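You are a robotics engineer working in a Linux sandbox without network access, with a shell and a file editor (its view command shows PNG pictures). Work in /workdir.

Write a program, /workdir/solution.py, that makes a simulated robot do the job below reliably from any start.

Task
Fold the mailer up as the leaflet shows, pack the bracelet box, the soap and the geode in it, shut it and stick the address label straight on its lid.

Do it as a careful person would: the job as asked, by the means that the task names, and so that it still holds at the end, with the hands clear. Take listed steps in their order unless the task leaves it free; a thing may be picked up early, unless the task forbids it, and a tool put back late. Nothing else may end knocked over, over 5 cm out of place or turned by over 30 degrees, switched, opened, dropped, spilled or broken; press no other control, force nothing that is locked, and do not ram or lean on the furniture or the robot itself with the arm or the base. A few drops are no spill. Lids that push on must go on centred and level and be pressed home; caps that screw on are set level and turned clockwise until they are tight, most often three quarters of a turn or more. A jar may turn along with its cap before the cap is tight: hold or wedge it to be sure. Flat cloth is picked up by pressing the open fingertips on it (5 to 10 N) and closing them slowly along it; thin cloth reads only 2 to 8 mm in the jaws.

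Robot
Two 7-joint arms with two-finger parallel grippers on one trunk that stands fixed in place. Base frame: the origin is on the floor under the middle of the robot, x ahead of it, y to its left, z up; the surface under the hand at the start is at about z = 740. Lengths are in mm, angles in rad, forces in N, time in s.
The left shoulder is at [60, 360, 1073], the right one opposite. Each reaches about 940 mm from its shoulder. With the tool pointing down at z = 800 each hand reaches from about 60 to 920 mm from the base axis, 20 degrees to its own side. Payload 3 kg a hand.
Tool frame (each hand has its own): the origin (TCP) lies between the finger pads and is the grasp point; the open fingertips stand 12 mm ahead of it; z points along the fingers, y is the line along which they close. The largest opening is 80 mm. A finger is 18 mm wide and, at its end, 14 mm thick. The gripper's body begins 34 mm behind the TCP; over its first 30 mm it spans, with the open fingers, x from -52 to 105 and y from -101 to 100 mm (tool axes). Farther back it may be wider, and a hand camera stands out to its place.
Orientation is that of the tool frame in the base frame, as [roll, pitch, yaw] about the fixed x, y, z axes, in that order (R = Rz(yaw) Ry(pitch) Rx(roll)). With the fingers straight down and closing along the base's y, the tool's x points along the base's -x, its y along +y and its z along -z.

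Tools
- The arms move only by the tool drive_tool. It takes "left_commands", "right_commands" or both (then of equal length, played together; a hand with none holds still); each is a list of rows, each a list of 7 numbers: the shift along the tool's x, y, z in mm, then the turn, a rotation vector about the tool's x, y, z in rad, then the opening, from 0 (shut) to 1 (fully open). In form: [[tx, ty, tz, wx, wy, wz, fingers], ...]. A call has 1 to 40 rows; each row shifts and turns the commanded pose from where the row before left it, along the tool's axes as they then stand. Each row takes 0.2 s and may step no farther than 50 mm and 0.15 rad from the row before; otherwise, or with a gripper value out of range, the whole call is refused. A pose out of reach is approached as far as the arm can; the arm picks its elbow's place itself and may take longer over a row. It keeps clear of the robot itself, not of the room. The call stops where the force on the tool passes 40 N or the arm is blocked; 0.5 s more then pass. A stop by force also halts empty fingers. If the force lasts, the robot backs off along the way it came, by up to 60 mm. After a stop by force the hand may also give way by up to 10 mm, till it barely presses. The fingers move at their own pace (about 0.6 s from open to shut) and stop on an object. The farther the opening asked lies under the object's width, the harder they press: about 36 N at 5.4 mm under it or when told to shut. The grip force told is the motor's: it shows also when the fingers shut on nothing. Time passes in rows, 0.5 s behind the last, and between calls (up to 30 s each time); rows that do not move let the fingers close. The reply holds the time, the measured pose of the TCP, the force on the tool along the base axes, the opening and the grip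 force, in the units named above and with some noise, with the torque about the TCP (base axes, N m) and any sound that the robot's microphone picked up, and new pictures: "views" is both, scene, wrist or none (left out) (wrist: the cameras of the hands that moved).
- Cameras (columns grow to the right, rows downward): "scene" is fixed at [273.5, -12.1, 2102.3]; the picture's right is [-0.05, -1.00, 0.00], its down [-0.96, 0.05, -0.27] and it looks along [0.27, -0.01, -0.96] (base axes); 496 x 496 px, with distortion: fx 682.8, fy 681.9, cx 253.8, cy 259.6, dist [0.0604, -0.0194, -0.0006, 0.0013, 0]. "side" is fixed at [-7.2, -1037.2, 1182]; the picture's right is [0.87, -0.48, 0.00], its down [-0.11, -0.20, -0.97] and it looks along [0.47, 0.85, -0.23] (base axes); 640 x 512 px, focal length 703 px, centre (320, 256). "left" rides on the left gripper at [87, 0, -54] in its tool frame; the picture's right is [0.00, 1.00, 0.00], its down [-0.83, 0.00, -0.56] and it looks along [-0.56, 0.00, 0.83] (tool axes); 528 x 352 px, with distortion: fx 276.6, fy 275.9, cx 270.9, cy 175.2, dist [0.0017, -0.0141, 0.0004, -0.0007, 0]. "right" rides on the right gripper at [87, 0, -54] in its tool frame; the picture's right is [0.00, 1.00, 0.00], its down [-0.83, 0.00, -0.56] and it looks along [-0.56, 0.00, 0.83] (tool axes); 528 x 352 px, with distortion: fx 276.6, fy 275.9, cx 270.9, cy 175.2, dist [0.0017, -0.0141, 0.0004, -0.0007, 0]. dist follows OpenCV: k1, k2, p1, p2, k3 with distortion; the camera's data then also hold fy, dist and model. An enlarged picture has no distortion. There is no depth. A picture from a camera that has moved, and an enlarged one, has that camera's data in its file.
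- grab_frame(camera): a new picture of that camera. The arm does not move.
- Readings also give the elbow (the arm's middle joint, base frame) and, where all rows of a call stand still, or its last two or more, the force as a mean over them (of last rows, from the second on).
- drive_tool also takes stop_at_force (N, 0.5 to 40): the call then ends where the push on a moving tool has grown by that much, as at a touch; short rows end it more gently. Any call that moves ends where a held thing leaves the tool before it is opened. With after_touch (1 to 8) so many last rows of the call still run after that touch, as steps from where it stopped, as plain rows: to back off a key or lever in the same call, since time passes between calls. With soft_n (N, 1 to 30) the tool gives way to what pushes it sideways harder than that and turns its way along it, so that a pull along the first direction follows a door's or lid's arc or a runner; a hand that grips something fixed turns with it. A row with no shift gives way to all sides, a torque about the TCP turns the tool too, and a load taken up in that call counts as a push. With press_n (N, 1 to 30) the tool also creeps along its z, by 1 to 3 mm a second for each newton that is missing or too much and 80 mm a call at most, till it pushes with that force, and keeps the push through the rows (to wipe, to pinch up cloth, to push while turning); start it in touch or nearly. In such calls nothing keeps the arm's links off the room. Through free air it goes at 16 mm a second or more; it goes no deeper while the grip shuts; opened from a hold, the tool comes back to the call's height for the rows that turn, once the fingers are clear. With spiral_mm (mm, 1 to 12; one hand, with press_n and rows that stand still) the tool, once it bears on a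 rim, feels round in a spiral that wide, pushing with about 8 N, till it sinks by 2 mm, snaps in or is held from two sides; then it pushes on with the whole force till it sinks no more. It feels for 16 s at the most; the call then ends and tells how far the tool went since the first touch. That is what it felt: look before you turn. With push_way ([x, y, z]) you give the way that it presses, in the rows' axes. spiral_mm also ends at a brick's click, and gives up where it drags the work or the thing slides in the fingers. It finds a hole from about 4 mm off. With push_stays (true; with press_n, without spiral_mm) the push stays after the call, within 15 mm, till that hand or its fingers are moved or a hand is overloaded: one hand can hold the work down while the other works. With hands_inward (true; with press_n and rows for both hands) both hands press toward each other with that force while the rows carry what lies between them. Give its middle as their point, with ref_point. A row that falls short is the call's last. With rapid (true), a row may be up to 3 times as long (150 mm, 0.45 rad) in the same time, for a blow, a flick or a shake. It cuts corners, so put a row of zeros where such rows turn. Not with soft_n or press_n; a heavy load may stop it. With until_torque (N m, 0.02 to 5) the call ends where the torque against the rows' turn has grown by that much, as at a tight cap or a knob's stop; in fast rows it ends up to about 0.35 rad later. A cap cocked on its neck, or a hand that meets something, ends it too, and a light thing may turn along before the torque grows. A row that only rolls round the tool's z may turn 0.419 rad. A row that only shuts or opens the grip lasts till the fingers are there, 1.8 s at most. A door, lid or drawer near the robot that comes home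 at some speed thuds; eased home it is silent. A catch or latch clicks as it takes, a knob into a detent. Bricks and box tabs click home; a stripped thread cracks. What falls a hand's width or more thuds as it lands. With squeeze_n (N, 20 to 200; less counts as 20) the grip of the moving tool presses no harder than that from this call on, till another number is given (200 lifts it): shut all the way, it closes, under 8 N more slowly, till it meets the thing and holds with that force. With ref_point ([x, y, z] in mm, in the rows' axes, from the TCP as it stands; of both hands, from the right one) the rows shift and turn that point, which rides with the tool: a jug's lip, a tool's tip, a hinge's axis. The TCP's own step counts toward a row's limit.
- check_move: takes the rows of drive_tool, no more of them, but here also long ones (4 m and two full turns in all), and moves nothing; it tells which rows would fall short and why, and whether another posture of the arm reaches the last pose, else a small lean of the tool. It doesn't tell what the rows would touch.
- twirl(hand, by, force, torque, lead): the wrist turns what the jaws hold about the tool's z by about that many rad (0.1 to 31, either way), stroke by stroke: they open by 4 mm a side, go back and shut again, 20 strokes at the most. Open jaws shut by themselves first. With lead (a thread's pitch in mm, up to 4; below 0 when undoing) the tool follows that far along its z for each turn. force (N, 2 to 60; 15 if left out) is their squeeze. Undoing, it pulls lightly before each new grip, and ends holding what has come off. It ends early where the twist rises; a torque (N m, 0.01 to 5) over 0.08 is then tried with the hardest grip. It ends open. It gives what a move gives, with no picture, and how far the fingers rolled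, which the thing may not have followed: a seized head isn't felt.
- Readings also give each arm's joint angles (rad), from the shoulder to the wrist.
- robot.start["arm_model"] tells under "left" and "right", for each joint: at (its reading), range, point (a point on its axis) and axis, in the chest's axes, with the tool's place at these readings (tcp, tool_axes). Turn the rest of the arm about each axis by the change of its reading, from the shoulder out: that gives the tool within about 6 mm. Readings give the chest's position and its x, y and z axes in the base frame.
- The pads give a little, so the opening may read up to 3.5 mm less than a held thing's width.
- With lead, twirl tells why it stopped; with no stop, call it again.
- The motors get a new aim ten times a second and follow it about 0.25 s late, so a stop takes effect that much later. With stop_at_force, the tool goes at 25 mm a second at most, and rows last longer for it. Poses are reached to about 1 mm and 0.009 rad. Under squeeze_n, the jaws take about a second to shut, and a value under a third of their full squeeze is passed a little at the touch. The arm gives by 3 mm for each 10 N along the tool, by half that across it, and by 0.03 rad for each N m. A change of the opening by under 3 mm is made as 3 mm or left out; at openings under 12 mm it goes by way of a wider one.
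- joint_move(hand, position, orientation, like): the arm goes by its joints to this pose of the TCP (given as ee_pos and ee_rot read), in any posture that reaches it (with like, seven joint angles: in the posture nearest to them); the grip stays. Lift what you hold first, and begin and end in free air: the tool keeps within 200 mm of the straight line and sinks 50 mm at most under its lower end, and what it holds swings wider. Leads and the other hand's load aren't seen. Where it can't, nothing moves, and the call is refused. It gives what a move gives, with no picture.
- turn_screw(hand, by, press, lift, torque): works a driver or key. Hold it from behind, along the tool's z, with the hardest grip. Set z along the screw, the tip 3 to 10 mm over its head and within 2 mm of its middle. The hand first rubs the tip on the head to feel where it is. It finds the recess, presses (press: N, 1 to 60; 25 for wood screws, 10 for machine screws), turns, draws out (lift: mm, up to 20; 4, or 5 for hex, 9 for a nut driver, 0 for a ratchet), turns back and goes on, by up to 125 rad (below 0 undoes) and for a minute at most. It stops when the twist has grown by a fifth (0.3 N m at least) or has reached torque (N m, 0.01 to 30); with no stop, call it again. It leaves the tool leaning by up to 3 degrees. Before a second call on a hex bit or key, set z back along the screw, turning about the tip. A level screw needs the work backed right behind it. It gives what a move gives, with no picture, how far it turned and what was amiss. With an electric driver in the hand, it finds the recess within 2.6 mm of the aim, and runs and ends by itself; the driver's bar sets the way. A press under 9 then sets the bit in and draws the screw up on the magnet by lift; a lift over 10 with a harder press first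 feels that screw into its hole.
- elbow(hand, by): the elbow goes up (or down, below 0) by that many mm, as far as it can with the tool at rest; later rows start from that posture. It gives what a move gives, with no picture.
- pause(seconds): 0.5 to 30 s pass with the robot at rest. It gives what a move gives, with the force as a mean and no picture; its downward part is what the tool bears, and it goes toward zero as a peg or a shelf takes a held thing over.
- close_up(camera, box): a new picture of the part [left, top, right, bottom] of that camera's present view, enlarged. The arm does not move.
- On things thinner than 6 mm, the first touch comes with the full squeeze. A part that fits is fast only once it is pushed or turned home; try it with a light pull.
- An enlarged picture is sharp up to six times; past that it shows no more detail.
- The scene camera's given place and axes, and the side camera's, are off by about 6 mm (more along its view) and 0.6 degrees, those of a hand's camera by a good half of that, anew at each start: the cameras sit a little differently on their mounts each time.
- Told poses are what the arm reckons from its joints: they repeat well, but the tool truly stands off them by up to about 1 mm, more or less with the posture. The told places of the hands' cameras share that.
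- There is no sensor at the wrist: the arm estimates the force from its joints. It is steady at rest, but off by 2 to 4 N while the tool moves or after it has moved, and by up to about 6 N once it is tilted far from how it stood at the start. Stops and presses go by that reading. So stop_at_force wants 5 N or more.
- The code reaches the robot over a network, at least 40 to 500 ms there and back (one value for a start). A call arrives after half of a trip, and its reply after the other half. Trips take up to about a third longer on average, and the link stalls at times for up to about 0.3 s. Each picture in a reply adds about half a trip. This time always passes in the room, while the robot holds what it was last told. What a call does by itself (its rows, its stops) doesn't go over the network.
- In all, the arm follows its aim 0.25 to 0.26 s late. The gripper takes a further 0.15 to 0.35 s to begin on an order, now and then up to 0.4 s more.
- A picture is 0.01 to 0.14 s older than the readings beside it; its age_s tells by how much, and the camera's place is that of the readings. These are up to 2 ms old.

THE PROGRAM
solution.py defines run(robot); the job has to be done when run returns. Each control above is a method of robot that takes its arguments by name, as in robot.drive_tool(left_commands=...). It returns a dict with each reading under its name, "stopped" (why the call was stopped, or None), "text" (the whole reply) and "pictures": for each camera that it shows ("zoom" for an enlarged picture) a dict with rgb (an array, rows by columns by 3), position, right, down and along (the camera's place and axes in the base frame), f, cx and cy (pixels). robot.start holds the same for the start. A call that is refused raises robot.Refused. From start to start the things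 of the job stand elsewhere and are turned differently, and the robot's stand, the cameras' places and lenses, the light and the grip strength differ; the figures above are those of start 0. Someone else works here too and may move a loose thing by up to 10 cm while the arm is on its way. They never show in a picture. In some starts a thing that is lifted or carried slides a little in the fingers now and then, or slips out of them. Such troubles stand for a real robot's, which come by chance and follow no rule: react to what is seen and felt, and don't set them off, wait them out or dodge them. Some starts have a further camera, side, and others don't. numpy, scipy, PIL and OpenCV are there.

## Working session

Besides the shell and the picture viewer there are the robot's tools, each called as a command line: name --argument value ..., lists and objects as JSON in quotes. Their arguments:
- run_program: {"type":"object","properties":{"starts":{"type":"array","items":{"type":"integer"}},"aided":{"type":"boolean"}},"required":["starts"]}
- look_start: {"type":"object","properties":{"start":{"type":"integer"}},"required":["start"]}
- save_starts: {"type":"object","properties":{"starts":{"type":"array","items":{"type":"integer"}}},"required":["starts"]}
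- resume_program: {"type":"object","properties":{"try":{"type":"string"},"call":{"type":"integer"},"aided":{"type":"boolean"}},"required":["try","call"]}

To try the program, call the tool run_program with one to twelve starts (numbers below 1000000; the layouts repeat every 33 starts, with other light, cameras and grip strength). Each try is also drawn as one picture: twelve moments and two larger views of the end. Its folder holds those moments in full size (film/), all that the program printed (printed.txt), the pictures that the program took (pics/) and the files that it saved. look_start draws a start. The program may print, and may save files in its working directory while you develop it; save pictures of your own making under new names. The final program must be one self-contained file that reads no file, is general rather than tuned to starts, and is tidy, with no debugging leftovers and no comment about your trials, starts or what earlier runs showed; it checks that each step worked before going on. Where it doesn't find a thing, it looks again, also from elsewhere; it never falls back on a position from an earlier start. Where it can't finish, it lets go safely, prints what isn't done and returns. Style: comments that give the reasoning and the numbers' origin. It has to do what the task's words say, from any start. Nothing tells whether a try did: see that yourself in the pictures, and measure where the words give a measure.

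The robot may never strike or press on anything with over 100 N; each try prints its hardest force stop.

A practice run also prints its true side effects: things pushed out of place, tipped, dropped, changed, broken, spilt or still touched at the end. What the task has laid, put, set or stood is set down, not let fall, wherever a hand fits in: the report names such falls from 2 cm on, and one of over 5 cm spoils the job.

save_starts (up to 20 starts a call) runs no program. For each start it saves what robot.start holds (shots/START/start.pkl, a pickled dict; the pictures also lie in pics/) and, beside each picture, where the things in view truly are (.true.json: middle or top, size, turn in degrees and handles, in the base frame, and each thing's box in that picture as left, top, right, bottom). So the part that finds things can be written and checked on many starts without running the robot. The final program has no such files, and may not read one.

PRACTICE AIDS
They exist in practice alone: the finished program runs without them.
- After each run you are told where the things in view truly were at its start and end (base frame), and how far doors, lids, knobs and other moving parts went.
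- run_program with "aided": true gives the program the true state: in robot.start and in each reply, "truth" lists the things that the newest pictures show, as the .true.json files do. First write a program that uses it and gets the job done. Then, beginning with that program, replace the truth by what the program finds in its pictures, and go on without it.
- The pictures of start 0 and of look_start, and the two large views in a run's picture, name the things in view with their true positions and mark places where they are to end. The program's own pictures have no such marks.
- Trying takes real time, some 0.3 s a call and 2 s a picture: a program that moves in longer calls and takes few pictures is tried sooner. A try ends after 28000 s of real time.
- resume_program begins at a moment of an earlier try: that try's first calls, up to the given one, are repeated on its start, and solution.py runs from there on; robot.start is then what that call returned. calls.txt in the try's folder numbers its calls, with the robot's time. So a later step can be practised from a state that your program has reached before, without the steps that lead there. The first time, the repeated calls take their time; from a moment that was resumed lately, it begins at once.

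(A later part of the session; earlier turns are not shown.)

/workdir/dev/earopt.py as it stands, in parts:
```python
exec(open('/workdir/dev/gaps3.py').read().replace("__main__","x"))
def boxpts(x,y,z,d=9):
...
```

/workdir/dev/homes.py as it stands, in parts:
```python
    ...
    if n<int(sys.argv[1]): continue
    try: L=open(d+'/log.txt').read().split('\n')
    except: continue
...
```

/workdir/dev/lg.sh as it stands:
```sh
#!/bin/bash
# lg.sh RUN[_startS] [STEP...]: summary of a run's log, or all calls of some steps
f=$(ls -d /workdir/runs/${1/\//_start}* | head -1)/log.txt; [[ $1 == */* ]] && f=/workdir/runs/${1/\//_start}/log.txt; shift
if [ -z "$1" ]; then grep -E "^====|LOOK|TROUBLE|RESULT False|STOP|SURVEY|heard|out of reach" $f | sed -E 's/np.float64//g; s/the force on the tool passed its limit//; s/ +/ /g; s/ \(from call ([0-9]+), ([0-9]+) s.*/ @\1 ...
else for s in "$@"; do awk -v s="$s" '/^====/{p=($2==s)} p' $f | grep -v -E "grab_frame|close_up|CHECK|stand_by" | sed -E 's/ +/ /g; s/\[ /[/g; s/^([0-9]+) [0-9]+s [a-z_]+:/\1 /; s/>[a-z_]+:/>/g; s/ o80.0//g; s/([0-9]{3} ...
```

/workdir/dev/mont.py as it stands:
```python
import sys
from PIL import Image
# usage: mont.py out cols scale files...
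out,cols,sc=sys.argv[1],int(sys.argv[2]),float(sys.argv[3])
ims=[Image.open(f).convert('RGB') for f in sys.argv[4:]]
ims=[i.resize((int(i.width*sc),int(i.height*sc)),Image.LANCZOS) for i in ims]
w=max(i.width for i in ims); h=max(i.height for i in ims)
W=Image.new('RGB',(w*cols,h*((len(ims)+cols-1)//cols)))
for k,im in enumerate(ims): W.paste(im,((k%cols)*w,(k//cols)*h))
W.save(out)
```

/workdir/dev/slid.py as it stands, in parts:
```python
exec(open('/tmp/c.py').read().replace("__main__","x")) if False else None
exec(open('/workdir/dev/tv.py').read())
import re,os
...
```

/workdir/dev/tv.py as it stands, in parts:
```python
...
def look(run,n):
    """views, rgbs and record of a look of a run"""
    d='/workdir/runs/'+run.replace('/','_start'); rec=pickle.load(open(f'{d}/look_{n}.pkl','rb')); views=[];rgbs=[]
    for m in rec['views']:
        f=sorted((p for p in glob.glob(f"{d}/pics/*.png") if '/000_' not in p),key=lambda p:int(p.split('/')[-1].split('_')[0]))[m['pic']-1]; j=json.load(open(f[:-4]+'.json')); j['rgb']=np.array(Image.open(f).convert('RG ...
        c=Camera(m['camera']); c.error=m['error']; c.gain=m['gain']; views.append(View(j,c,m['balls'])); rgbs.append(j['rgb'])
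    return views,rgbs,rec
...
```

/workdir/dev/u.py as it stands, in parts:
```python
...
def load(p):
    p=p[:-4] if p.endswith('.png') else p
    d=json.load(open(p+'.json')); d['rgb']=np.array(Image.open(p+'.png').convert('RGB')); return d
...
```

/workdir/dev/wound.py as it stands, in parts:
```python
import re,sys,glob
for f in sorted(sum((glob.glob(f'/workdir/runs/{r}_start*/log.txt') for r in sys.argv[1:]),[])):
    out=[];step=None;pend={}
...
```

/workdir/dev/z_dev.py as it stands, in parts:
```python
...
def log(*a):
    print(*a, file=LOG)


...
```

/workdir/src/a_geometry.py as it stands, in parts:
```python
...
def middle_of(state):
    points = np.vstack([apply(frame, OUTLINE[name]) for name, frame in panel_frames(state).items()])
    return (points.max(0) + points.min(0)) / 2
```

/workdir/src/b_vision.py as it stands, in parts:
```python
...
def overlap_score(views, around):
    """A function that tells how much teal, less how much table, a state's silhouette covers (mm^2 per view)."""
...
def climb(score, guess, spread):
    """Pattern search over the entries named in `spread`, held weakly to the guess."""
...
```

run_program --starts '[20,23,25]' --aided true

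```text
start 20: the program ran to its end; ended at 742 s after 375 calls; force stops 7, the hardest at 47 N; side effects: none; picture: runs/110_start20/film.png
truly, at the start (base frame, mm): mailer middle [631.0, 166.0, 742.0], turned -57.0 degrees; bracelet box middle [627.0, 408.0, 749.0], turned 41.0 degrees; mailer inside top [634.0, 168.0, 743.0], turned -57.0 degrees; soap middle [838.0, 294.0, 752.0], turned 30.0 degrees; geode middle [773.0, 400.0, 749.0], turned 62.0 degrees; address label middle [501.0, -211.0, 815.0], turned -96.0 degrees; mailer left inner wall middle [528.0, 322.0, 742.0], turned to -0.0 degrees (shut 90.0, open 0.0); mailer right front ear middle [626.0, 26.0, 741.0], turned to -0.0 degrees (shut 90.0, open 0.0); label feeder middle [560.0, -217.0, 777.0], turned -96.0 degrees; mailer left wall top middle [546.0, 295.0, 742.0], turned to -0.0 degrees (shut 90.0, open 0.0); mailer front wall middle [562.0, 120.0, 741.0], turned to 0.0 degrees (shut 90.0, open 0.0); mailer left back ear middle [636.0, 306.0, 742.0], turned to 0.0 degrees (shut 90.0, open 0.0); mailer left outer wall middle [563.0, 268.0, 742.0], turned to -0.0 degrees (shut 90.0, open 0.0); candle cup middle [522.0, 706.0, 754.0], turned 90.0 degrees; red candle middle [619.0, 704.0, 774.0], turned -90.0 degrees; mailer right outer wall middle [699.0, 64.0, 742.0], turned to -0.0 degrees (shut 90.0, open 0.0)
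truly, at the end (base frame, mm): mailer middle [610.0, 200.0, 742.0], turned -90.0 degrees; bracelet box middle [703.0, 550.0, 749.0], turned 89.0 degrees; mailer inside top [614.0, 200.0, 743.0], turned -90.0 degrees; soap middle [495.0, 523.0, 749.0], turned 0.0 degrees; geode middle [751.0, 660.0, 749.0], turned 17.0 degrees; address label middle [501.0, -211.0, 815.0], turned -96.0 degrees; mailer left lid wing middle [724.0, 304.0, 833.0], turned to 0.1 degrees (shut 90.0, open 0.0); mailer right lid wing middle [726.0, 98.0, 833.0], turned to 0.1 degrees (shut 90.0, open 0.0); mailer tuck flap middle [772.0, 201.0, 893.0], turned to 16.2 degrees (shut 90.0, open 0.0); mailer left back ear middle [653.0, 293.0, 776.0], turned to 82.5 degrees (shut 90.0, open 0.0); mailer right back ear middle [655.0, 107.0, 776.0], turned to 82.1 degrees (shut 90.0, open 0.0); mailer left front ear middle [573.0, 292.0, 773.0], turned to 83.0 degrees (shut 90.0, open 0.0); mailer right front ear middle [575.0, 107.0, 773.0], turned to 83.3 degrees (shut 90.0, open 0.0); mailer left inner wall middle [608.0, 386.0, 742.0], turned to 0.3 degrees (shut 90.0, open 0.0); mailer lid middle [724.0, 201.0, 832.0], turned to -18.9 degrees (shut 90.0, open 0.0); mailer right inner wall middle [612.0, 13.0, 741.0], turned to 0.2 degrees (shut 90.0, open 0.0)
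truly, parts that move: mailer left inner wall turns from 90 (shut) to 0 (open) degrees: -0 at the start, -0 to 0.4 on the way, 0.3 at the end; mailer right front ear turns from 90 (shut) to 0 (open) degrees: -0 at the start, -2.7 to 142.7 on the way, 83.3 at the end; mailer left wall top turns from 90 (shut) to 0 (open) degrees: -0 at the start, -0.4 to -0 on the way, -0.3 at the end; mailer front wall turns from 90 (shut) to 0 (open) degrees: 0 at the start, 0 to 135.8 on the way, 79.3 at the end; mailer left back ear turns from 90 (shut) to 0 (open) degrees: 0 at the start, 0 to 141.4 on the way, 82.5 at the end; mailer left outer wall turns from 90 (shut) to 0 (open) degrees: -0 at the start, -0.2 to 0.1 on the way, 0.1 at the end; mailer right outer wall turns from 90 (shut) to 0 (open) degrees: -0 at the start, -0.6 to 0.2 on the way, 0 at the end; mailer left front ear turns from 90 (shut) to 0 (open) degrees: -0 at the start, -2.7 to 141.9 on the way, 83 at the end
raise the side flaps: stopped in row 21 (right hand): the force on the tool passed its limit at 45 N (the readings are from after the stop); the commanded pose is now the measured one
raise the side flaps: stopped in row 4 (right hand): the force on the tool passed its limit at 41 N (the readings are from after the stop); the commanded pose is now the measured one
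raise the side flaps: stopped in row 18 (right hand): the force on the tool passed its limit at 40 N (the readings are from after the stop); the commanded pose is now the measured one
raise the side flaps: stopped in row 4 (right hand): the force on the tool passed its limit at 40 N (the readings are from after the stop); the commanded pose is now the measured one
raise the side flaps: stopped in row 4 (right hand): the force on the tool passed its limit at 41 N (the readings are from after the stop); the commanded pose is now the measured one
FAILED at 9 raise the side flaps
375 calls, 741 s, real 964 s

start 23: the program ran to its end; ended at 741 s after 433 calls; force stops 1, the hardest at 40 N; side effects: none; picture: runs/110_start23/film.png
truly, at the start (base frame, mm): mailer middle [604.0, -119.0, 741.0], turned -117.0 degrees; bracelet box middle [611.0, 264.0, 749.0], turned 56.0 degrees; mailer inside top [607.0, -121.0, 743.0], turned -117.0 degrees; soap middle [734.0, 160.0, 749.0], turned -128.0 degrees; geode middle [804.0, 75.0, 749.0], turned 93.0 degrees; address label middle [586.0, -420.0, 815.0], turned -98.0 degrees; mailer right outer wall middle [548.0, -229.0, 741.0], turned to -0.0 degrees (shut 90.0, open 0.0); mailer right wall top middle [534.0, -257.0, 741.0], turned to 0.0 degrees (shut 90.0, open 0.0); mailer right inner wall middle [519.0, -286.0, 741.0], turned to 0.0 degrees (shut 90.0, open 0.0); mailer right back ear middle [625.0, -257.0, 741.0], turned to 0.0 degrees (shut 90.0, open 0.0); mailer right front ear middle [479.0, -184.0, 741.0], turned to -0.0 degrees (shut 90.0, open 0.0); mailer back wall middle [678.0, -157.0, 741.0], turned to -0.0 degrees (shut 90.0, open 0.0); mailer front wall middle [530.0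, -82.0, 741.0], turned to 0.0 degrees (shut 90.0, open 0.0); mailer right lid wing middle [704.0, -286.0, 741.0], turned to 0.0 degrees (shut 90.0, open 0.0); label feeder middle [646.0, -428.0, 777.0], turned -98.0 degrees; mailer left inner wall middle [688.0, 47.0, 741.0], turned to 0.0 degrees (shut 90.0, open 0.0)
truly, at the end (base frame, mm): mailer middle [521.0, 50.0, 741.0], turned -89.0 degrees; bracelet box middle [752.0, 314.0, 749.0], turned 90.0 degrees; mailer inside top [525.0, 50.0, 743.0], turned -89.0 degrees; soap middle [733.0, 431.0, 749.0], turned 180.0 degrees; geode middle [809.0, 503.0, 749.0], turned -5.0 degrees; address label middle [586.0, -420.0, 815.0], turned -98.0 degrees; mailer right inner wall middle [522.0, -120.0, 794.0], turned to 1.4 degrees (shut 90.0, open 0.0); mailer left inner wall middle [519.0, 221.0, 793.0], turned to 1.3 degrees (shut 90.0, open 0.0); mailer left lid wing middle [633.0, 154.0, 834.0], turned to 0.2 degrees (shut 90.0, open 0.0); mailer right lid wing middle [635.0, -52.0, 834.0], turned to 0.1 degrees (shut 90.0, open 0.0); mailer right wall top middle [522.0, -96.0, 773.0], turned to 7.3 degrees (shut 90.0, open 0.0); mailer left wall top middle [519.0, 196.0, 773.0], turned to 7.8 degrees (shut 90.0, open 0.0); mailer tuck flap middle [678.0, 52.0, 896.0], turned to 18.6 degrees (shut 90.0, open 0.0); mailer left back ear middle [564.0, 145.0, 776.0], turned to 79.5 degrees (shut 90.0, open 0.0); mailer right back ear middle [566.0, -42.0, 776.0], turned to 82.5 degrees (shut 90.0, open 0.0); mailer right front ear middle [486.0, -43.0, 773.0], turned to 82.4 degrees (shut 90.0, open 0.0)
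truly, parts that move: mailer right outer wall turns from 90 (shut) to 0 (open) degrees: -0 at the start, -0 to 61 on the way, 30.9 at the end; mailer right wall top turns from 90 (shut) to 0 (open) degrees: 0 at the start, -0.3 to 19 on the way, 7.3 at the end; mailer right inner wall turns from 90 (shut) to 0 (open) degrees: 0 at the start, 0 to 10.5 on the way, 1.4 at the end; mailer right back ear turns from 90 (shut) to 0 (open) degrees: 0 at the start, 0 to 141.1 on the way, 82.5 at the end; mailer right front ear turns from 90 (shut) to 0 (open) degrees: -0 at the start, -8.2 to 141.2 on the way, 82.4 at the end; mailer back wall turns from 90 (shut) to 0 (open) degrees: -0 at the start, -0 to 131 on the way, 65.1 at the end; mailer front wall turns from 90 (shut) to 0 (open) degrees: 0 at the start, 0 to 138.7 on the way, 80.8 at the end; mailer right lid wing turns from 90 (shut) to 0 (open) degrees: 0 at the start, 0 to 0.1 on the way, 0.1 at the end
clear the ground: the bracelet box is not seen well enough to be taken
slide the blank into place: stopped in row 22 (right hand): the force on the tool passed its limit at 40 N (the readings are from after the stop); the commanded pose is now the measured one
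433 calls, 741 s, real 966 s

start 25: the program ran to its end; ended at 782 s after 411 calls; force stops 0; side effects: none; picture: runs/110_start25/film.png
truly, at the start (base frame, mm): mailer middle [458.0, -10.0, 742.0], turned -128.0 degrees; bracelet box middle [363.0, 339.0, 749.0], turned 18.0 degrees; mailer inside top [461.0, -12.0, 743.0], turned -128.0 degrees; soap middle [678.0, 131.0, 749.0], turned 31.0 degrees; geode middle [525.0, 234.0, 749.0], turned -88.0 degrees; address label middle [527.0, -385.0, 815.0], turned -56.0 degrees; mailer tuck flap middle [648.0, -159.0, 741.0], turned to 0.0 degrees (shut 90.0, open 0.0); mailer lid middle [587.0, -111.0, 742.0], turned to 0.0 degrees (shut 90.0, open 0.0); mailer left lid wing middle [651.0, -30.0, 742.0], turned to -0.0 degrees (shut 90.0, open 0.0); mailer right lid wing middle [524.0, -193.0, 742.0], turned to -0.0 degrees (shut 90.0, open 0.0); leaflet middle [854.0, -40.0, 873.0], turned -86.0 degrees; mailer back wall middle [523.0, -61.0, 742.0], turned to -0.0 degrees (shut 90.0, open 0.0); label feeder middle [577.0, -351.0, 777.0], turned -56.0 degrees; mailer left inner wall middle [573.0, 137.0, 742.0], turned to -0.0 degrees (shut 90.0, open 0.0); mailer left back ear middle [592.0, 30.0, 742.0], turned to -0.0 degrees (shut 90.0, open 0.0); mailer right back ear middle [452.0, -149.0, 742.0], turned to -0.0 degrees (shut 90.0, open 0.0)
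truly, at the end (base frame, mm): mailer middle [468.0, 90.0, 741.0], turned -90.0 degrees; bracelet box middle [578.0, 465.0, 749.0], turned 90.0 degrees; mailer inside top [472.0, 90.0, 743.0], turned -90.0 degrees; soap middle [705.0, 517.0, 749.0], turned 0.0 degrees; geode middle [690.0, 311.0, 749.0], turned 169.0 degrees; address label middle [527.0, -385.0, 815.0], turned -56.0 degrees; mailer right inner wall middle [468.0, -81.0, 793.0], turned to 1.4 degrees (shut 90.0, open 0.0); mailer right lid wing middle [581.0, -13.0, 833.0], turned to 0.1 degrees (shut 90.0, open 0.0); mailer left inner wall middle [467.0, 261.0, 793.0], turned to 1.4 degrees (shut 90.0, open 0.0); mailer left lid wing middle [581.0, 193.0, 833.0], turned to 0.1 degrees (shut 90.0, open 0.0); mailer right wall top middle [468.0, -56.0, 773.0], turned to 8.5 degrees (shut 90.0, open 0.0); mailer left wall top middle [467.0, 236.0, 773.0], turned to 7.5 degrees (shut 90.0, open 0.0); mailer tuck flap middle [628.0, 90.0, 894.0], turned to 16.2 degrees (shut 90.0, open 0.0); mailer right back ear middle [511.0, -4.0, 776.0], turned to 80.6 degrees (shut 90.0, open 0.0); mailer left back ear middle [511.0, 184.0, 776.0], turned to 80.1 degrees (shut 90.0, open 0.0); mailer right front ear middle [432.0, -3.0, 773.0], turned to 82.8 degrees (shut 90.0, open 0.0)
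truly, parts that move: mailer tuck flap turns from 90 (shut) to 0 (open) degrees: 0 at the start, 0 to 43.6 on the way, 16.2 at the end; mailer lid turns from 90 (shut) to 0 (open) degrees: 0 at the start, -39.4 to 11.4 on the way, -19.3 at the end; mailer left lid wing turns from 90 (shut) to 0 (open) degrees: -0 at the start, -0 to 0.1 on the way, 0.1 at the end; mailer right lid wing turns from 90 (shut) to 0 (open) degrees: -0 at the start, -0 to 0.1 on the way, 0.1 at the end; mailer back wall turns from 90 (shut) to 0 (open) degrees: -0 at the start, -0 to 132.9 on the way, 66 at the end; mailer left inner wall turns from 90 (shut) to 0 (open) degrees: -0 at the start, -0 to 11.1 on the way, 1.4 at the end; mailer left back ear turns from 90 (shut) to 0 (open) degrees: -0 at the start, -0 to 139.1 on the way, 80.1 at the end; mailer right back ear turns from 90 (shut) to 0 (open) degrees: -0 at the start, -0 to 139.5 on the way, 80.6 at the end
fold the right ears: a hand did not reach its place
411 calls, 782 s, real 988 s
```

```bash
cd /workdir; W=330 dev/lg.sh 110/20 0 | tail -4; W=200 dev/lg.sh 110/20 9 | head -30; cd runs/110_start20; ls pics | grep png | tail -6
```

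```text
 GOOD geode (array([771.3, 395.8]), 46) ([773.0, 400.0, 749.0], 62.0, 0)
 RESULT True
 SURVEY x=631 y=166 yaw=-57 edge 445 {'walls': {'x': np.float64(570.0), 'y': 140.0, 'yaw': 0.0}, 'sides': {'x': np.float64(610.0), 'y': 200.0, 'yaw': -90.0}, 'lid': {'x': np.float64(570.0), 'y': 160.0, 'yaw': -90.0}} {'scene': array([0.1, 0.8, 13. , -0.7, -0.1, -0.1]), 'left': array([-0.9, -3.2, 12.4, 0.3, -0.4, -0. ]), 'right':
 {'bracelet box': (array([627.7, 406.2]), 41, [627.0, 408.0, 749.0], 41.0), 'soap': (array([837.6, 292.8]), 31, [838.0, 294.0, 752.0], 30.0), 'geode': (array([771.3, 395.8]), 46, [773.0, 400.0, 749.0], 62.0)} [501 -208 815 ] -6.7098388671875 {'name': 'address label', 'centre': [501.0, -211.0, 815.0], 'size': [88.0, 46.0, 0.0], '
==== 9 raise the side flaps (from call 316, 623 s, real 858 s)
318 1779 travel 40 |l [607 475 780.4] F[2 -1 1] o79.8 e-17 |r [614 -76.8 780.4] F[0 0 3] o80.1 e-63
319 1779 travel joint_move |r [614 -76.4 779.9] F[1 -1 0] o80.1 e-51
320 1779 travel joint_move |r [614 -76. 779.8] F[0 0 0] o80.1 e-7
321 1780 feel 3 |l [606 475 756.6] F[1 0 1] o79.8 |r [616 -78.5 774.6] F[-4 -6 36] o80.1
322 1780 feel 6 |l [607 474 752.7] F[2 -2 1] o79.8 e-17 |r [619 -80.1 772.6] F[1 0 0] o80.1 e-25 STOP stopped in row 5 (right hand): the force on the tool passed its limit at 41 N (the reading
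323 1780 feel 21 |l [607 476 752.5] F[3 0 4] o79.3 e-16 |r [618 -79.8 772.9] F[0 -1 0] o80.1 e-24 STOP stopped in row 21 (right hand): the force on the tool passed its limit at 45 N (the readin
 TROUBLE stopped in row 21 (right hand): the force on the tool passed its limit at 45 N (the readings are from after the stop); the commanded pose is now the measured one
324 2135 withdraw pause |l [607 476 752.5] F[2 -1 5] o79.8 e-17 |r [617 -78. 774.] F[1 -1 2] o80.1 e-20
325 2135 withdraw 11 |r [616 -74.5 828.8] F[1 0 -1] o80.1 e-18
326 2135 withdraw 11 |l [607 477 807.1] F[1 -2 1] o79.8 e-16
 LOOK x=610 y=199 yaw=-90 F=80 B=65 L=-17 T=14 lbe=83 lfe=83 rbe=83 rfe=85 [0.3s 0.99]
334 1779 travel 18 |l [607 475 780.2] F[3 -1 2] o79.8 e-19 |r [613 -76.6 780.7] F[1 0 2] o80.1 e-36
335 1780 feel 4 |l [609 474 758.4] F[4 -2 2] o79.8 |r [616 -79.3 774.5] F[1 -2 -1] o80.1 STOP stopped in row 4 (right hand): the force on the tool passed its limit at 41 N (the reading
 TROUBLE stopped in row 4 (right hand): the force on the tool passed its limit at 41 N (the readings are from after the stop); the commanded pose is now the measured one
336 2135 withdraw pause |l [608 475 758.5] F[3 -1 2] o79.8 e-17 |r [615 -78.4 775.1] F[0 2 -2] o80.1 e-53
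337 2135 withdraw 11 |r [615 -76.7 829.7] F[-1 -2 -1] o80.1 e-49
338 2135 withdraw 11 |l [608 476 813.3] F[2 -1 0] o79.8 e-16
 LOOK x=610 y=199 yaw=-90 F=79 B=65 L=-17 T=14 lbe=83 lfe=83 rbe=82 rfe=85 [0.3s 0.99]
345 1779 travel 18 |l [608 476 780.4] F[0 0 2] o79.8 e-20 |r [611 -75.2 781.2] F[1 0 0] o80.1 e-44 STOP stopped in row 18 (right hand): the force on the tool passed its limit at 40 N (the readin
 TROUBLE stopped in row 18 (right hand): the force on the tool passed its limit at 40 N (the readings are from after the stop); the commanded pose is now the measured one
346 2135 withdraw pause |l [608 476 780.4] F[0 -1 2] o79.8 e-20 |r [611 -75.5 781.3] F[0 -1 0] o80.1 e-44
347 2135 withdraw 11 |r [612 -76.1 836.2] F[0 0 0] o80.1 e-41
348 2135 withdraw 11 |l [607 476 835.4] F[2 -1 1] o79.8 e-17
 LOOK x=610 y=199 yaw=-90 F=80 B=65 L=-18 T=15 lbe=83 lfe=83 rbe=82 rfe=83 [0.3s 0.99]
355 1779 travel 18 |l [609 474 779.6] F[2 -1 1] o79.8 e-23 |r [613 -75. 781.2] F[1 0 2] o80.1 e-45
356 1780 feel 4 |l [609 473 758.5] F[2 -3 1] o79.8 |r [616 -81. 775.2] F[1 -5 0] o80.1 STOP stopped in row 4 (right hand): the force on the tool passed its limit at 40 N (the reading
 TROUBLE stopped in row 4 (right hand): the force on the tool passed its limit at 40 N (the readings are from after the stop); the commanded pose is now the measured one
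357 2135 withdraw pause |l [608 474 758.8] F[1 -1 1] o79.8 e-24 |r [616 -78. 775.2] F[-1 -1 1] o80.1 e-58
358 2135 withdraw 11 |r [615 -75.4 829.7] F[1 -2 0] o80.1 e-53
411_zoom.png
412_left.png
413_right.png
422_zoom.png
423_left.png
424_right.png
```

```bash
cd /workdir && W=200 dev/lg.sh 110/25 7; python3 dev/mont.py /tmp/m.png 3 0.8 runs/109_start20/pics/433_zoom.png runs/109_start20/pics/434_left.png runs/109_start20/pics/435_right.png runs/109_start25/pics/363_zoom.png runs/109_start25/pics/364_left.png runs/109_start25/pics/365_right.png runs/109_start23/pics/504_zoom.png runs/109_start23/pics/505_left.png runs/109_start23/pics/506_right.png
```

```text
==== 7 fold the right ears (from call 272, 485 s, real 585 s)
274 1725>1721>1601 travel 13 |l [469 266 782.7] F[-2 -1 2] o79.4 e-88f
275 1725>1721>1601 travel joint_move |l [469 266 782.2] F[-3 -1 0] o79.4 e-65f
277 1725>1721>1601 travel 14 |l [605 319 1063.2] F[-2 1 0] o79.4 e-5f
278 1725>1721>1601 travel joint_move |l [605 319 1063.3] F[-2 -1 1] o79.4 e-2f
280 1725>1721>1601 travel 13 |l [469 267 780.7] F[-2 0 1] o79.4 e-84f
281 1725>1721>1601 travel joint_move |l [469 267 780.9] F[-1 -1 1] o79.4 e-89f
282 1725>1721>1601 travel 1 |l [469 267 782.8] F[-2 0 1] o79.4
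283 1725>1721>1601 travel joint_move |l [469 266 783.3] F[-1 0 2] o79.4 e-66f
284 1725>1721>1602 land 3 |l [468 266 759.5] F[-2 -2 1] o79.4
285 1725>1721>1602 land 12 |l [467 268 754.5] F[0 0 36] o79.4 e-132f
287 1728>1737 travel 19 |r [562 -70.2 779.6] F[0 3 -1] o0.0 e-14
288 1728>1738 move 3 |r [563 -45.4 779.9] F[1 2 0] o0.0
289 1728>1740 move 22 |r [489 17.1 777.4] F[3 -1 2] o0.0 e-87
290 1728>1741 pause pause |l [467 268 754.5] F[0 0 35] o79.4 e-131f |r [489 17. 777.5] F[3 0 2] o0.0 e-87
291 1728>1743 move 10 |r [500 -36. 790.9] F[1 2 1] o0.0 e-11
292 1728>1744 move 8 |r [501 -75.5 850.9] F[-1 2 2] o0.0 e-11
 LOOK x=470 y=90 yaw=-90 F=80 B=65 L=-17 T=14 rbe=83 [0.2s 0.99]
298 1728>1750 travel 32 |r [412 -38.1 826 ] F[4 0 2] o69.5 e-68
299 1728>1751 move 6 |r [412 -38.3 785.6] F[0 1 0] o69.5 e-98
300 1728>1752 grip 1 |r [411 -38.6 785.6] F[2 0 3] o2.5
301 1728>1756 move 27 |r [435 30.7 787.9] F[4 0 5] o2.5 e-19
302 1728>1757 pause pause |l [467 268 754.5] F[0 0 35] o79.4 e-133f |r [435 30.8 788 ] F[3 -1 5] o2.5 e-19
303 1728>1759 move 12 |r [449 -1. 789.1] F[4 -1 3] o2.7 e-48
304 1728>1760 grip 1 |r [449 -0.6 788.5] F[3 1 1] o29.6
305 1728>1761 move 5 |r [450 -0.7 814.8] F[1 -1 1] o29.6 right hand out of reach, approached as far as the arm can: row 4 (row 4: the arm would meet the other arm; short by 9.0 mm and 0.0 rad)
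 TROUBLE a hand did not reach its place
306 2135 withdraw pause |l [467 268 754.5] F[0 0 36] o79.4 e-133f |r [450 -0.7 814.7] F[1 0 1] o29.6 e-46
307 2135 withdraw 1 |r [450 -0.4 814.9] F[1 0 1] o69.7
308 2135 withdraw 11 |r [450 -0.6 815.2] F[1 0 2] o69.7 e-46 right hand out of reach, approached as far as the arm can: row 1 (row 1: the arm would meet the other arm; short by 4.0 mm and 0.0 rad)
309 2135 withdraw joint_move |l [467 267 754.8] F[-1 0 2] o79.6 e-93f
310 2135 withdraw joint_move |r [450 -0.2 814.9] F[2 0 2] o69.7 e-41
311 2135 withdraw joint_move |r [450 0. 814.9] F[1 1 3] o69.7 e-7
312 2135 withdraw joint_move |r [450 -0.5 814.9] F[0 -1 2] o69.7 e28
313 2135 withdraw joint_move |r [451 -0.7 814.9] F[0 -1 2] o69.7 e64
314 2135 withdraw joint_move |r [450 -0.9 815.3] F[0 0 3] o69.7 e120
315 2135 withdraw joint_move |r [451 -1. 815.2] F[0 -1 3] o69.7 e161
316 2135 withdraw 11 |l [467 268 809.5] F[0 0 -2] o79.4 e-94f
317 2135 withdraw 11 |r [446 -0.7 870.4] F[2 2 2] o69.7 e151
 LOOK x=469 y=91 yaw=-90 F=81 B=66 L=-20 T=17 rbe=83 rfe=88(+5.6) [0.4s 0.99]
334 1725>1721>1601 travel 13 |l [468 268 781.2] F[-3 -2 2] o79.4 e-91f
335 1725>1721>1601 travel joint_move |l [468 268 781 ] F[-1 -1 2] o79.4 e-67f
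337 1725>1721>1601 travel 14 |l [604 320 1062.6] F[-2 1 1] o79.4 e-2f
338 1725>1721>1601 travel joint_move |l [604 320 1062.7] F[-2 0 1] o79.4 e-1f
340 1725>1721>1601 travel 13 |l [467 269 779.9] F[-3 -2 1] o79.4 e-87f
341 1725>1721>1601 travel joint_move |l [468 268 780.6] F[0 -1 1] o79.4 e-68f
342 1725>1721>1601 travel 1 |l [468 269 782.6] F[-2 0 0] o79.4
343 1725>1721>1601 travel joint_move |l [468 269 782.3] F[-1 3 0] o79.4 e-76f
344 1725>1721>1602 land 3 |l [469 268 759.3] F[-1 0 0] o79.4
345 1725>1721>1602 land 12 |l [467 268 754.4] F[-4 -2 33] o79.6 e-136f
346 1730>1611>1608 move 4 |l [467 268 754.7] F[-3 0 1] o79.4
347 1730>1612 move 3 |l [467 268 781.1] F[-2 -1 0] o79.4
 RESULT True
```

View /tmp/m.png

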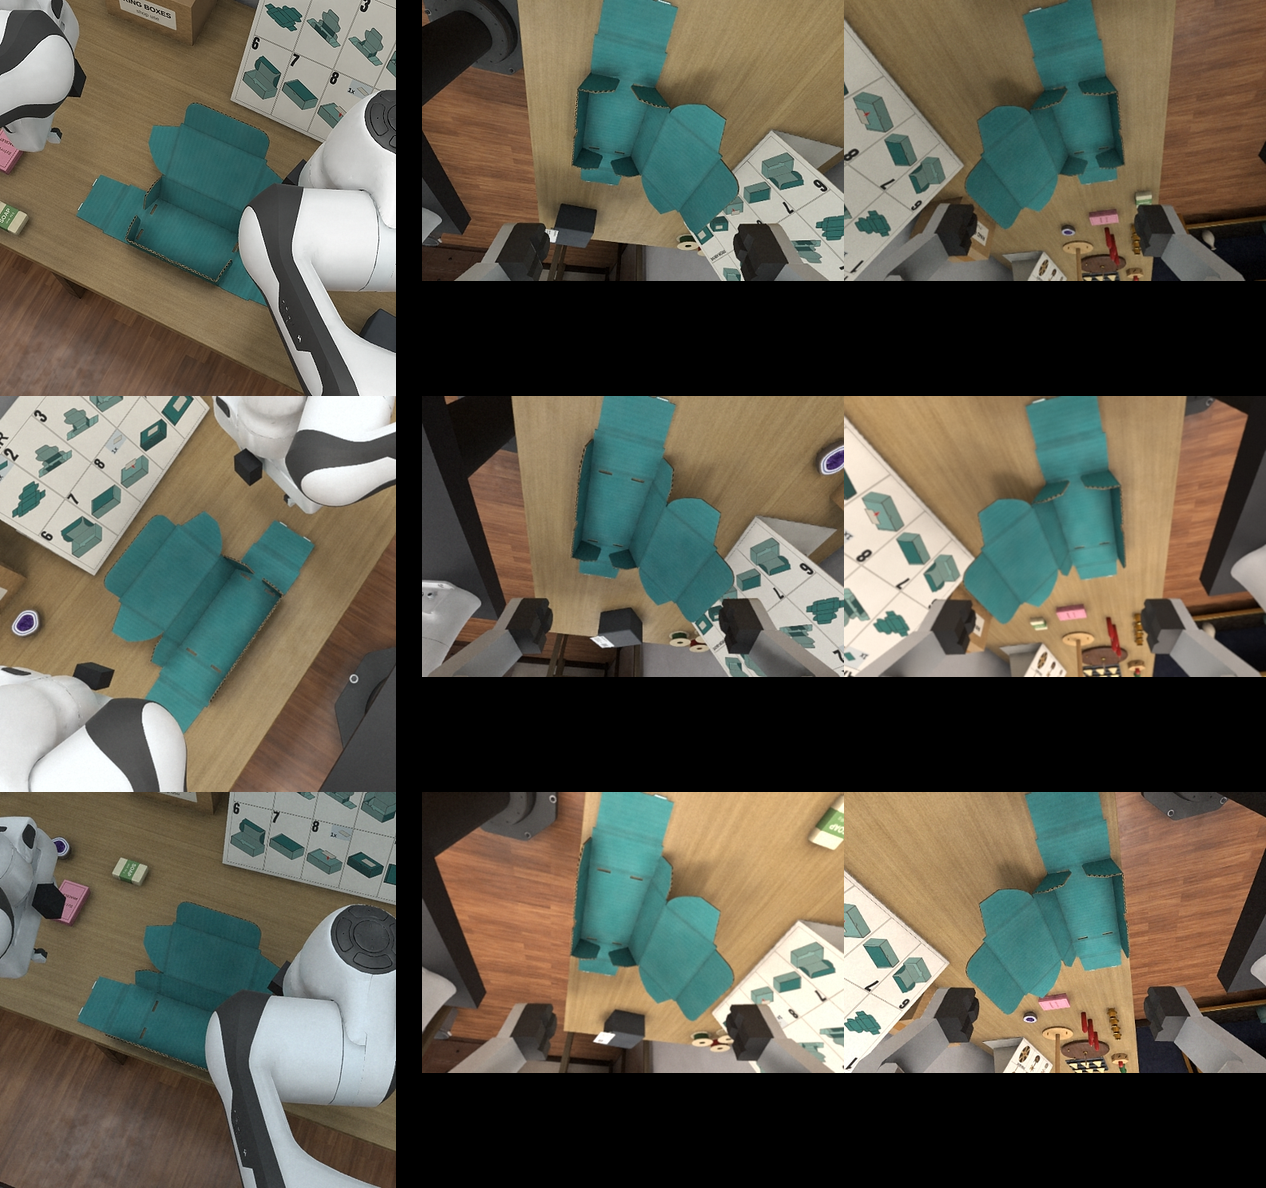

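```bash
cd /workdir && cat dev/tv.py dev/ed.py; ls dev; ls shots; sed -n 395,497p runs/109_start23/calls.txt | awk '{printf "%s:%s:%s ", $1,$2,substr($4,1,5)}'
```

```text
import json,glob,pickle,time,sys
from PIL import Image
for _f in sorted(glob.glob('/workdir/src/[a-f]_*.py')): exec(compile(open(_f).read(),_f,'exec'))
np.set_printoptions(precision=1, suppress=True, linewidth=200)
def truth(s):
    d={}
    for f in glob.glob(f'/workdir/shots/{s}/pics/*.true.json'):
        j=json.load(open(f))
        for t in (j if isinstance(j,list) else j['things']): d[t['name']]=t
    return d
def balls_of(r):
    out=[]
    for h in HANDS:
        b=hand_balls(r[h+'_opening']); out.append(np.c_[apply(pose(r[h+'_ee_pos'],Rotation.from_euler('xyz',r[h+'_ee_rot']).as_matrix()),b[:,:3]),b[:,3]])
    return np.vstack(out)
def shot(s):
    st=pickle.load(open(f'/workdir/shots/{s}/start.pkl','rb')); mounts=[Camera(c) for c in ('scene','left','right')]
    return [View(st['pictures'][c.name],c,balls_of(st)) for c in mounts],truth(s),st
def overlay(view,rgb,state,rows=None,k=1):
    im=cv2.resize(np.ascontiguousarray(rgb),None,fx=k,fy=k,interpolation=cv2.INTER_CUBIC)
    for n,f in panel_frames(state).items():
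        cv2.polylines(im,[np.int32(np.clip(((view.project(apply(f,OUTLINE[n]))[0]+.5)*k-.5)*8,-3e4,3e4))],True,(255,255,0),1,cv2.LINE_AA,3)
    if rows is not None:
        for r in rows: cv2.circle(im,tuple(np.int32((r[6:8]+.5)*k)),1,(255,0,0),-1)
    return im
def look(run,n):
    """views, rgbs and record of a look of a run"""
    d='/workdir/runs/'+run.replace('/','_start'); rec=pickle.load(open(f'{d}/look_{n}.pkl','rb')); views=[];rgbs=[]
    for m in rec['views']:
        f=sorted((p for p in glob.glob(f"{d}/pics/*.png") if '/000_' not in p),key=lambda p:int(p.split('/')[-1].split('_')[0]))[m['pic']-1]; j=json.load(open(f[:-4]+'.json')); j['rgb']=np.array(Image.open(f).convert('RGB'))
        c=Camera(m['camera']); c.error=m['error']; c.gain=m['gain']; views.append(View(j,c,m['balls'])); rgbs.append(j['rgb'])
    return views,rgbs,rec
def show(run,n,state=None,out='/tmp/look.png',k=1):
    views,rgbs,rec=look(run,n); ims=[overlay(v,r,state or rec['found'],k=k) for v,r in zip(views,rgbs)]
    ims=[cv2.resize(i,None,fx=352*k/i.shape[0],fy=352*k/i.shape[0],interpolation=cv2.INTER_AREA) for i in ims]
    Image.fromarray(np.hstack(ims)).save(out)
def runviews(run,count=99):
    """survey views of a run (first pictures), with the final calibration"""
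    d='/workdir/runs/'+run.replace('/','_start'); st=pickle.load(open(d+'/state_1.pkl','rb')); cams={}
    for n,c in st['cameras'].items(): cams[n]=Camera(n); cams[n].__dict__.update(c)
    fs=sorted((p for p in glob.glob(f"{d}/pics/*.png") if '/000_' not in p),key=lambda p:int(p.split('/')[-1].split('_')[0]))[:count]; out=[]
    for f in fs:
        j=json.load(open(f[:-4]+'.json')); j['rgb']=np.array(Image.open(f).convert('RGB')); n=f[:-4].split('_')[-1].replace('zoom','scene')
        v=View(j,cams[n],np.zeros((1,4))); v.rgb=j['rgb']; out.append(v)
    return out,st
def topdown(v,z=TABLE):
    g=Room.GRID.copy(); g[...,2]=z
    return v.sample(v.rgb,g).astype(np.uint8)[::-1,::-1]
def goodview(run,n):
    d='/workdir/runs/'+run.replace('/','_start'); rec=pickle.load(open(f'{d}/good_{n}.pkl','rb')); m=rec['view']
    f=sorted((p for p in glob.glob(f"{d}/pics/*.png") if '/000_' not in p),key=lambda p:int(p.split('/')[-1].split('_')[0]))[m['pic']-1]
    j=json.load(open(f[:-4]+'.json')); j['rgb']=np.array(Image.open(f).convert('RGB'))
    c=Camera(m['camera']); c.error=m['error']; c.gain=m['gain']; v=View(j,c,m['balls']); v.rgb=j['rgb']
    return v,rec
def sub(path, *pairs):
    path='/workdir/src/'+{'a':'a_geometry','b':'b_vision','c':'c_motion','d':'d_plan','e':'e_steps','f':'f_run'}[path]+'.py' if len(path)==1 else path
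    s=open(path).read()
    for a,b in pairs:
        assert s.count(a)==1,(s.count(a),a)
        s=s.replace(a,b)
    open(path,'w').write(s)
def between(path, start, end, text):
    path='/workdir/src/'+{'a':'a_geometry','b':'b_vision','c':'c_motion','d':'d_plan','e':'e_steps','f':'f_run'}[path]+'.py'
    s=open(path).read()
    assert s.count(start)==1,(s.count(start),start)
    i=s.index(start); j=s.index(end,i+1)
    open(path,'w').write(s[:i]+text+s[j:])
after.sh
build.py
dry.py
dryall.sh
earopt.py
ed.py
el.py
final_v1.py
gaps1.py
gaps2.py
gaps3.py
geo.py
homes.py
lay.py
lg.sh
lib0.py
man.py
mont.py
old
plan_test.py
slid.py
sq.sh
tr.sh
tv.py
u.py
wound.py
x1.py
x2.py
x20.py
x21.py
x3.py
x4.py
x5.py
z_dev.py
0
1
10
11
12
13
14
15
16
17
18
19
2
3
4
5
6
7
8
9
395:608.2:grab_ 396:608.4:grab_ 397:609.1:check 398:612.7:drive 399:614.8:drive 400:619.0:drive 401:627.3:drive 402:629.0:drive 403:630.6:drive 404:630.8:check 405:637.3:drive 406:639.1:joint 407:639.3:close 408:639.5:grab_ 409:639.8:grab_ 410:640.5:check 411:643.8:drive 412:645.0:drive 413:648.0:drive 414:648.3:check 415:652.4:drive 416:653.6:drive 417:659.4:drive 418:665.1:pause 419:667.7:drive 420:670.0:drive 421:670.2:check 422:673.2:drive 423:673.4:close 424:673.6:grab_ 425:674.2:check 426:681.5:drive 427:683.1:drive 428:687.5:drive 429:693.6:drive 430:699.2:pause 431:702.3:drive 432:704.0:drive 433:705.6:drive 434:705.9:check 435:709.9:drive 436:710.0:close 437:710.3:grab_ 438:712.2:drive 439:713.5:drive 440:713.9:check 441:714.7:drive 442:716.0:drive 443:719.1:drive 444:719.3:check 445:725.7:drive 446:727.4:drive 447:731.0:drive 448:732.2:pause 449:735.0:drive 450:737.9:drive 451:738.1:check 452:744.2:drive 453:746.0:drive 454:746.9:joint 455:747.1:close 456:747.3:grab_ 457:747.6:grab_ 458:748.2:check 459:751.4:drive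 460:752.7:drive 461:755.7:drive 462:755.9:check 463:762.2:drive 464:764.2:drive 465:767.9:drive 466:769.0:pause 467:771.9:drive 468:774.8:drive 469:775.0:check 470:781.1:drive 471:782.1:drive 472:782.3:close 473:782.5:grab_ 474:782.8:grab_ 475:783.4:check 476:786.6:drive 477:787.9:drive 478:790.9:drive 479:791.1:check 480:797.2:drive 481:798.8:drive 482:802.9:drive 483:804.0:pause 484:807.0:drive 485:809.9:drive 486:810.1:check 487:815.8:drive 488:816.8:drive 489:817.0:close 490:817.2:grab_ 491:817.5:grab_ 492:819.2:pause 493:819.4:check 494:820.5:drive 495:820.6:close 496:820.9:grab_ 497:821.2:grab_ 
```

```bash
cd /workdir && python3 dev/mont.py /tmp/m.png 3 0.8 runs/109_start23/pics/470_zoom.png runs/109_start23/pics/471_right.png runs/109_start23/pics/455_right.png runs/109_start23/pics/484_zoom.png runs/109_start23/pics/485_right.png runs/109_start23/pics/541_right.png
```

```text
(no output)
```

View /tmp/m.png

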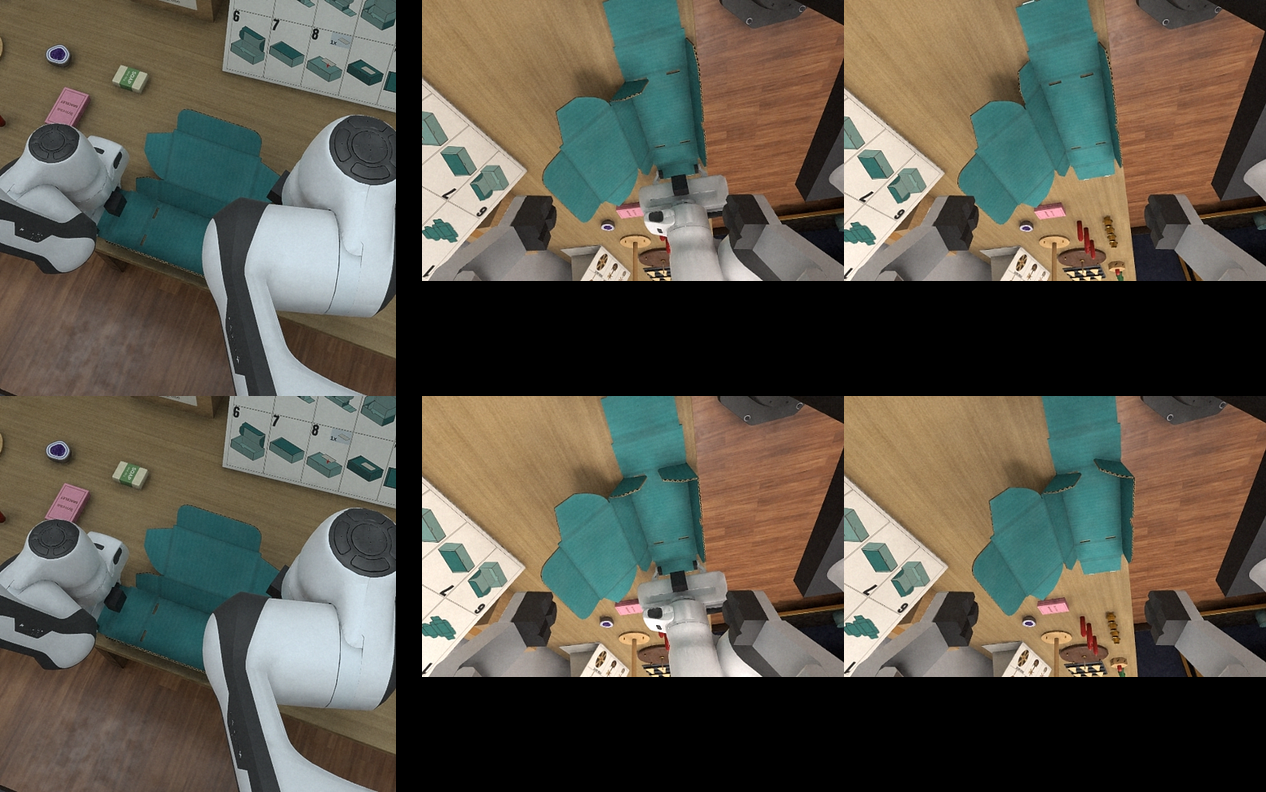

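save_starts --starts '[20,21,22,23,24,25,26,27,28,29]'

```text
shots/20: start.pkl, pics/000_scene.true.json, pics/000_right.true.json, pics/000_left.true.json, pics/000_side.true.json
shots/21: start.pkl, pics/000_scene.true.json, pics/000_right.true.json, pics/000_left.true.json, pics/000_side.true.json
shots/22: start.pkl, pics/000_scene.true.json, pics/000_right.true.json, pics/000_left.true.json, pics/000_side.true.json
shots/23: start.pkl, pics/000_scene.true.json, pics/000_right.true.json, pics/000_left.true.json, pics/000_side.true.json
shots/24: start.pkl, pics/000_scene.true.json, pics/000_right.true.json, pics/000_left.true.json, pics/000_side.true.json
shots/25: start.pkl, pics/000_scene.true.json, pics/000_right.true.json, pics/000_left.true.json, pics/000_side.true.json
shots/26: start.pkl, pics/000_scene.true.json, pics/000_right.true.json, pics/000_left.true.json, pics/000_side.true.json
shots/27: start.pkl, pics/000_scene.true.json, pics/000_right.true.json, pics/000_left.true.json, pics/000_side.true.json
shots/28: start.pkl, pics/000_scene.true.json, pics/000_right.true.json, pics/000_left.true.json, pics/000_side.true.json
shots/29: start.pkl, pics/000_scene.true.json, pics/000_right.true.json, pics/000_left.true.json, pics/000_side.true.json
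```

```bash
cd /workdir && nproc && cat > dev/margins.py <<'EOF'
# margins between the guesses of every recorded look: margins.py RUN...
exec(open('/workdir/dev/tv.py').read())
import re,os
from multiprocessing import Pool
def steps_of(d):
    out=[]
    for l in open(d+'/log.txt'):
        m=re.match(r'==== (\d+) .*from call (\d+)',l)
        if m: out.append((int(m[2]),int(m[1])))
    return out
def one(a):
    run,n,step=a
    try: views,rgbs,rec=look(run,n)
    except Exception as e: return None
    g=rec['guesses']
    if len(g)<2 or step<3: return None
    score=overlap_score(views,middle_of(g[0]))
    states,scores=zip(*(climb(score,x,rec['spread']) for x in g))
    diff=sorted({k for x in g[1:] for k in g[0] if abs(g[0][k]-x.get(k,0))>14})
    tr=rec['truth'] or {}
    return run,n,step,len(views),[round(s-scores[0]) for s in scores[1:]],{k:(round(g[0][k]),round(tr[k]) if k in tr else None,round(rec['found'].get(k,0)) if rec['found'] else None) for k in diff}
if __name__=='__main__':
    jobs=[]
    for r in sys.argv[1:]:
        for d in sorted(glob.glob(f'/workdir/runs/{r}_start*')):
            st=steps_of(d)
            for f in glob.glob(d+'/look_*.pkl'):
                n=int(f.split('_')[-1][:-4]); jobs.append((d.split('/')[-1].replace('_start','/'),n,max([s for c,s in st if c<n] or [0])))
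    with Pool(os.cpu_count()) as p: res=[x for x in p.map(one,jobs) if x]
    pickle.dump(res,open('/tmp/margins.pkl','wb'))
    print(len(res))
EOF
time python3 dev/margins.py 102 103 105 110 && python3 - <<'EOF'
import pickle,collections,numpy as np
res=pickle.load(open('/tmp/margins.pkl','rb'))
by=collections.defaultdict(list)
for run,n,step,nv,m,d in res: by[(step,nv,tuple(d))].append((max(m),run,n,d))
for k in sorted(by):
    v=sorted(by[k],key=lambda x:-x[0])
    if len(v)>3: print(k,len(v),'top',[x[0] for x in v[:6]],'median',v[len(v)//2][0])
EOF
```

```text
2
565
(3, 2, ('front',)) 31 top [-36, -37, -38, -40, -40, -45] median -60
(3, 3, ('front',)) 32 top [7818, -373, -386, -392, -393, -394] median -412
(4, 3, ('tuck',)) 31 top [-44, -44, -46, -47, -48, -48] median -55
(5, 2, ('back',)) 31 top [-142, -146, -146, -203, -312, -326] median -546
(5, 3, ('back', 'lid')) 31 top [-196, -218, -274, -312, -340, -384] median -531
(6, 3, ('x', 'y', 'yaw')) 17 top [-22535, -23536, -24325, -24396, -24887, -25369] median -25940
(6, 3, ('y', 'yaw')) 14 top [-25016, -25645, -25804, -26133, -26207, -26651] median -26904
(7, 2, ('right back ear',)) 31 top [-188, -190, -209, -237, -240, -251] median -373
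(7, 2, ('right front ear',)) 29 top [-15, -16, -20, -22, -23, -23] median -32
(8, 2, ('left back ear',)) 31 top [-248, -295, -296, -305, -343, -355] median -405
(8, 2, ('left front ear',)) 31 top [-16, -18, -23, -24, -25, -25] median -33
(9, 3, ('left outer', 'right outer')) 30 top [-54, -71, -76, -84, -91, -103] median -149
(10, 3, ('back', 'right inner', 'right outer', 'right top')) 28 top [217, 96, 59, -78, -132, -132] median -154
(11, 3, ('left inner', 'left outer', 'left top')) 32 top [61, 0, -1, -5, -8, -74] median -153
(13, 3, ('x', 'y')) 11 top [-177, -257, -378, -513, -596, -917] median -917
(13, 3, ('y',)) 11 top [-41, -52, -96, -154, -289, -352] median -352
(17, 3, ('tuck',)) 27 top [-257, -262, -271, -308, -326, -348] median -418
(18, 3, ('left wing',)) 27 top [-449, -526, -594, -658, -668, -671] median -722
(19, 3, ('right wing',)) 27 top [-229, -231, -257, -394, -471, -500] median -628
(20, 3, ('lid',)) 27 top [-138, -140, -151, -152, -155, -157] median -172
(21, 5, ('lid',)) 26 top [-320, -322, -322, -325, -327, -331] median -349
real	2m40.623s
user	4m33.807s
sys	0m6.745s
```

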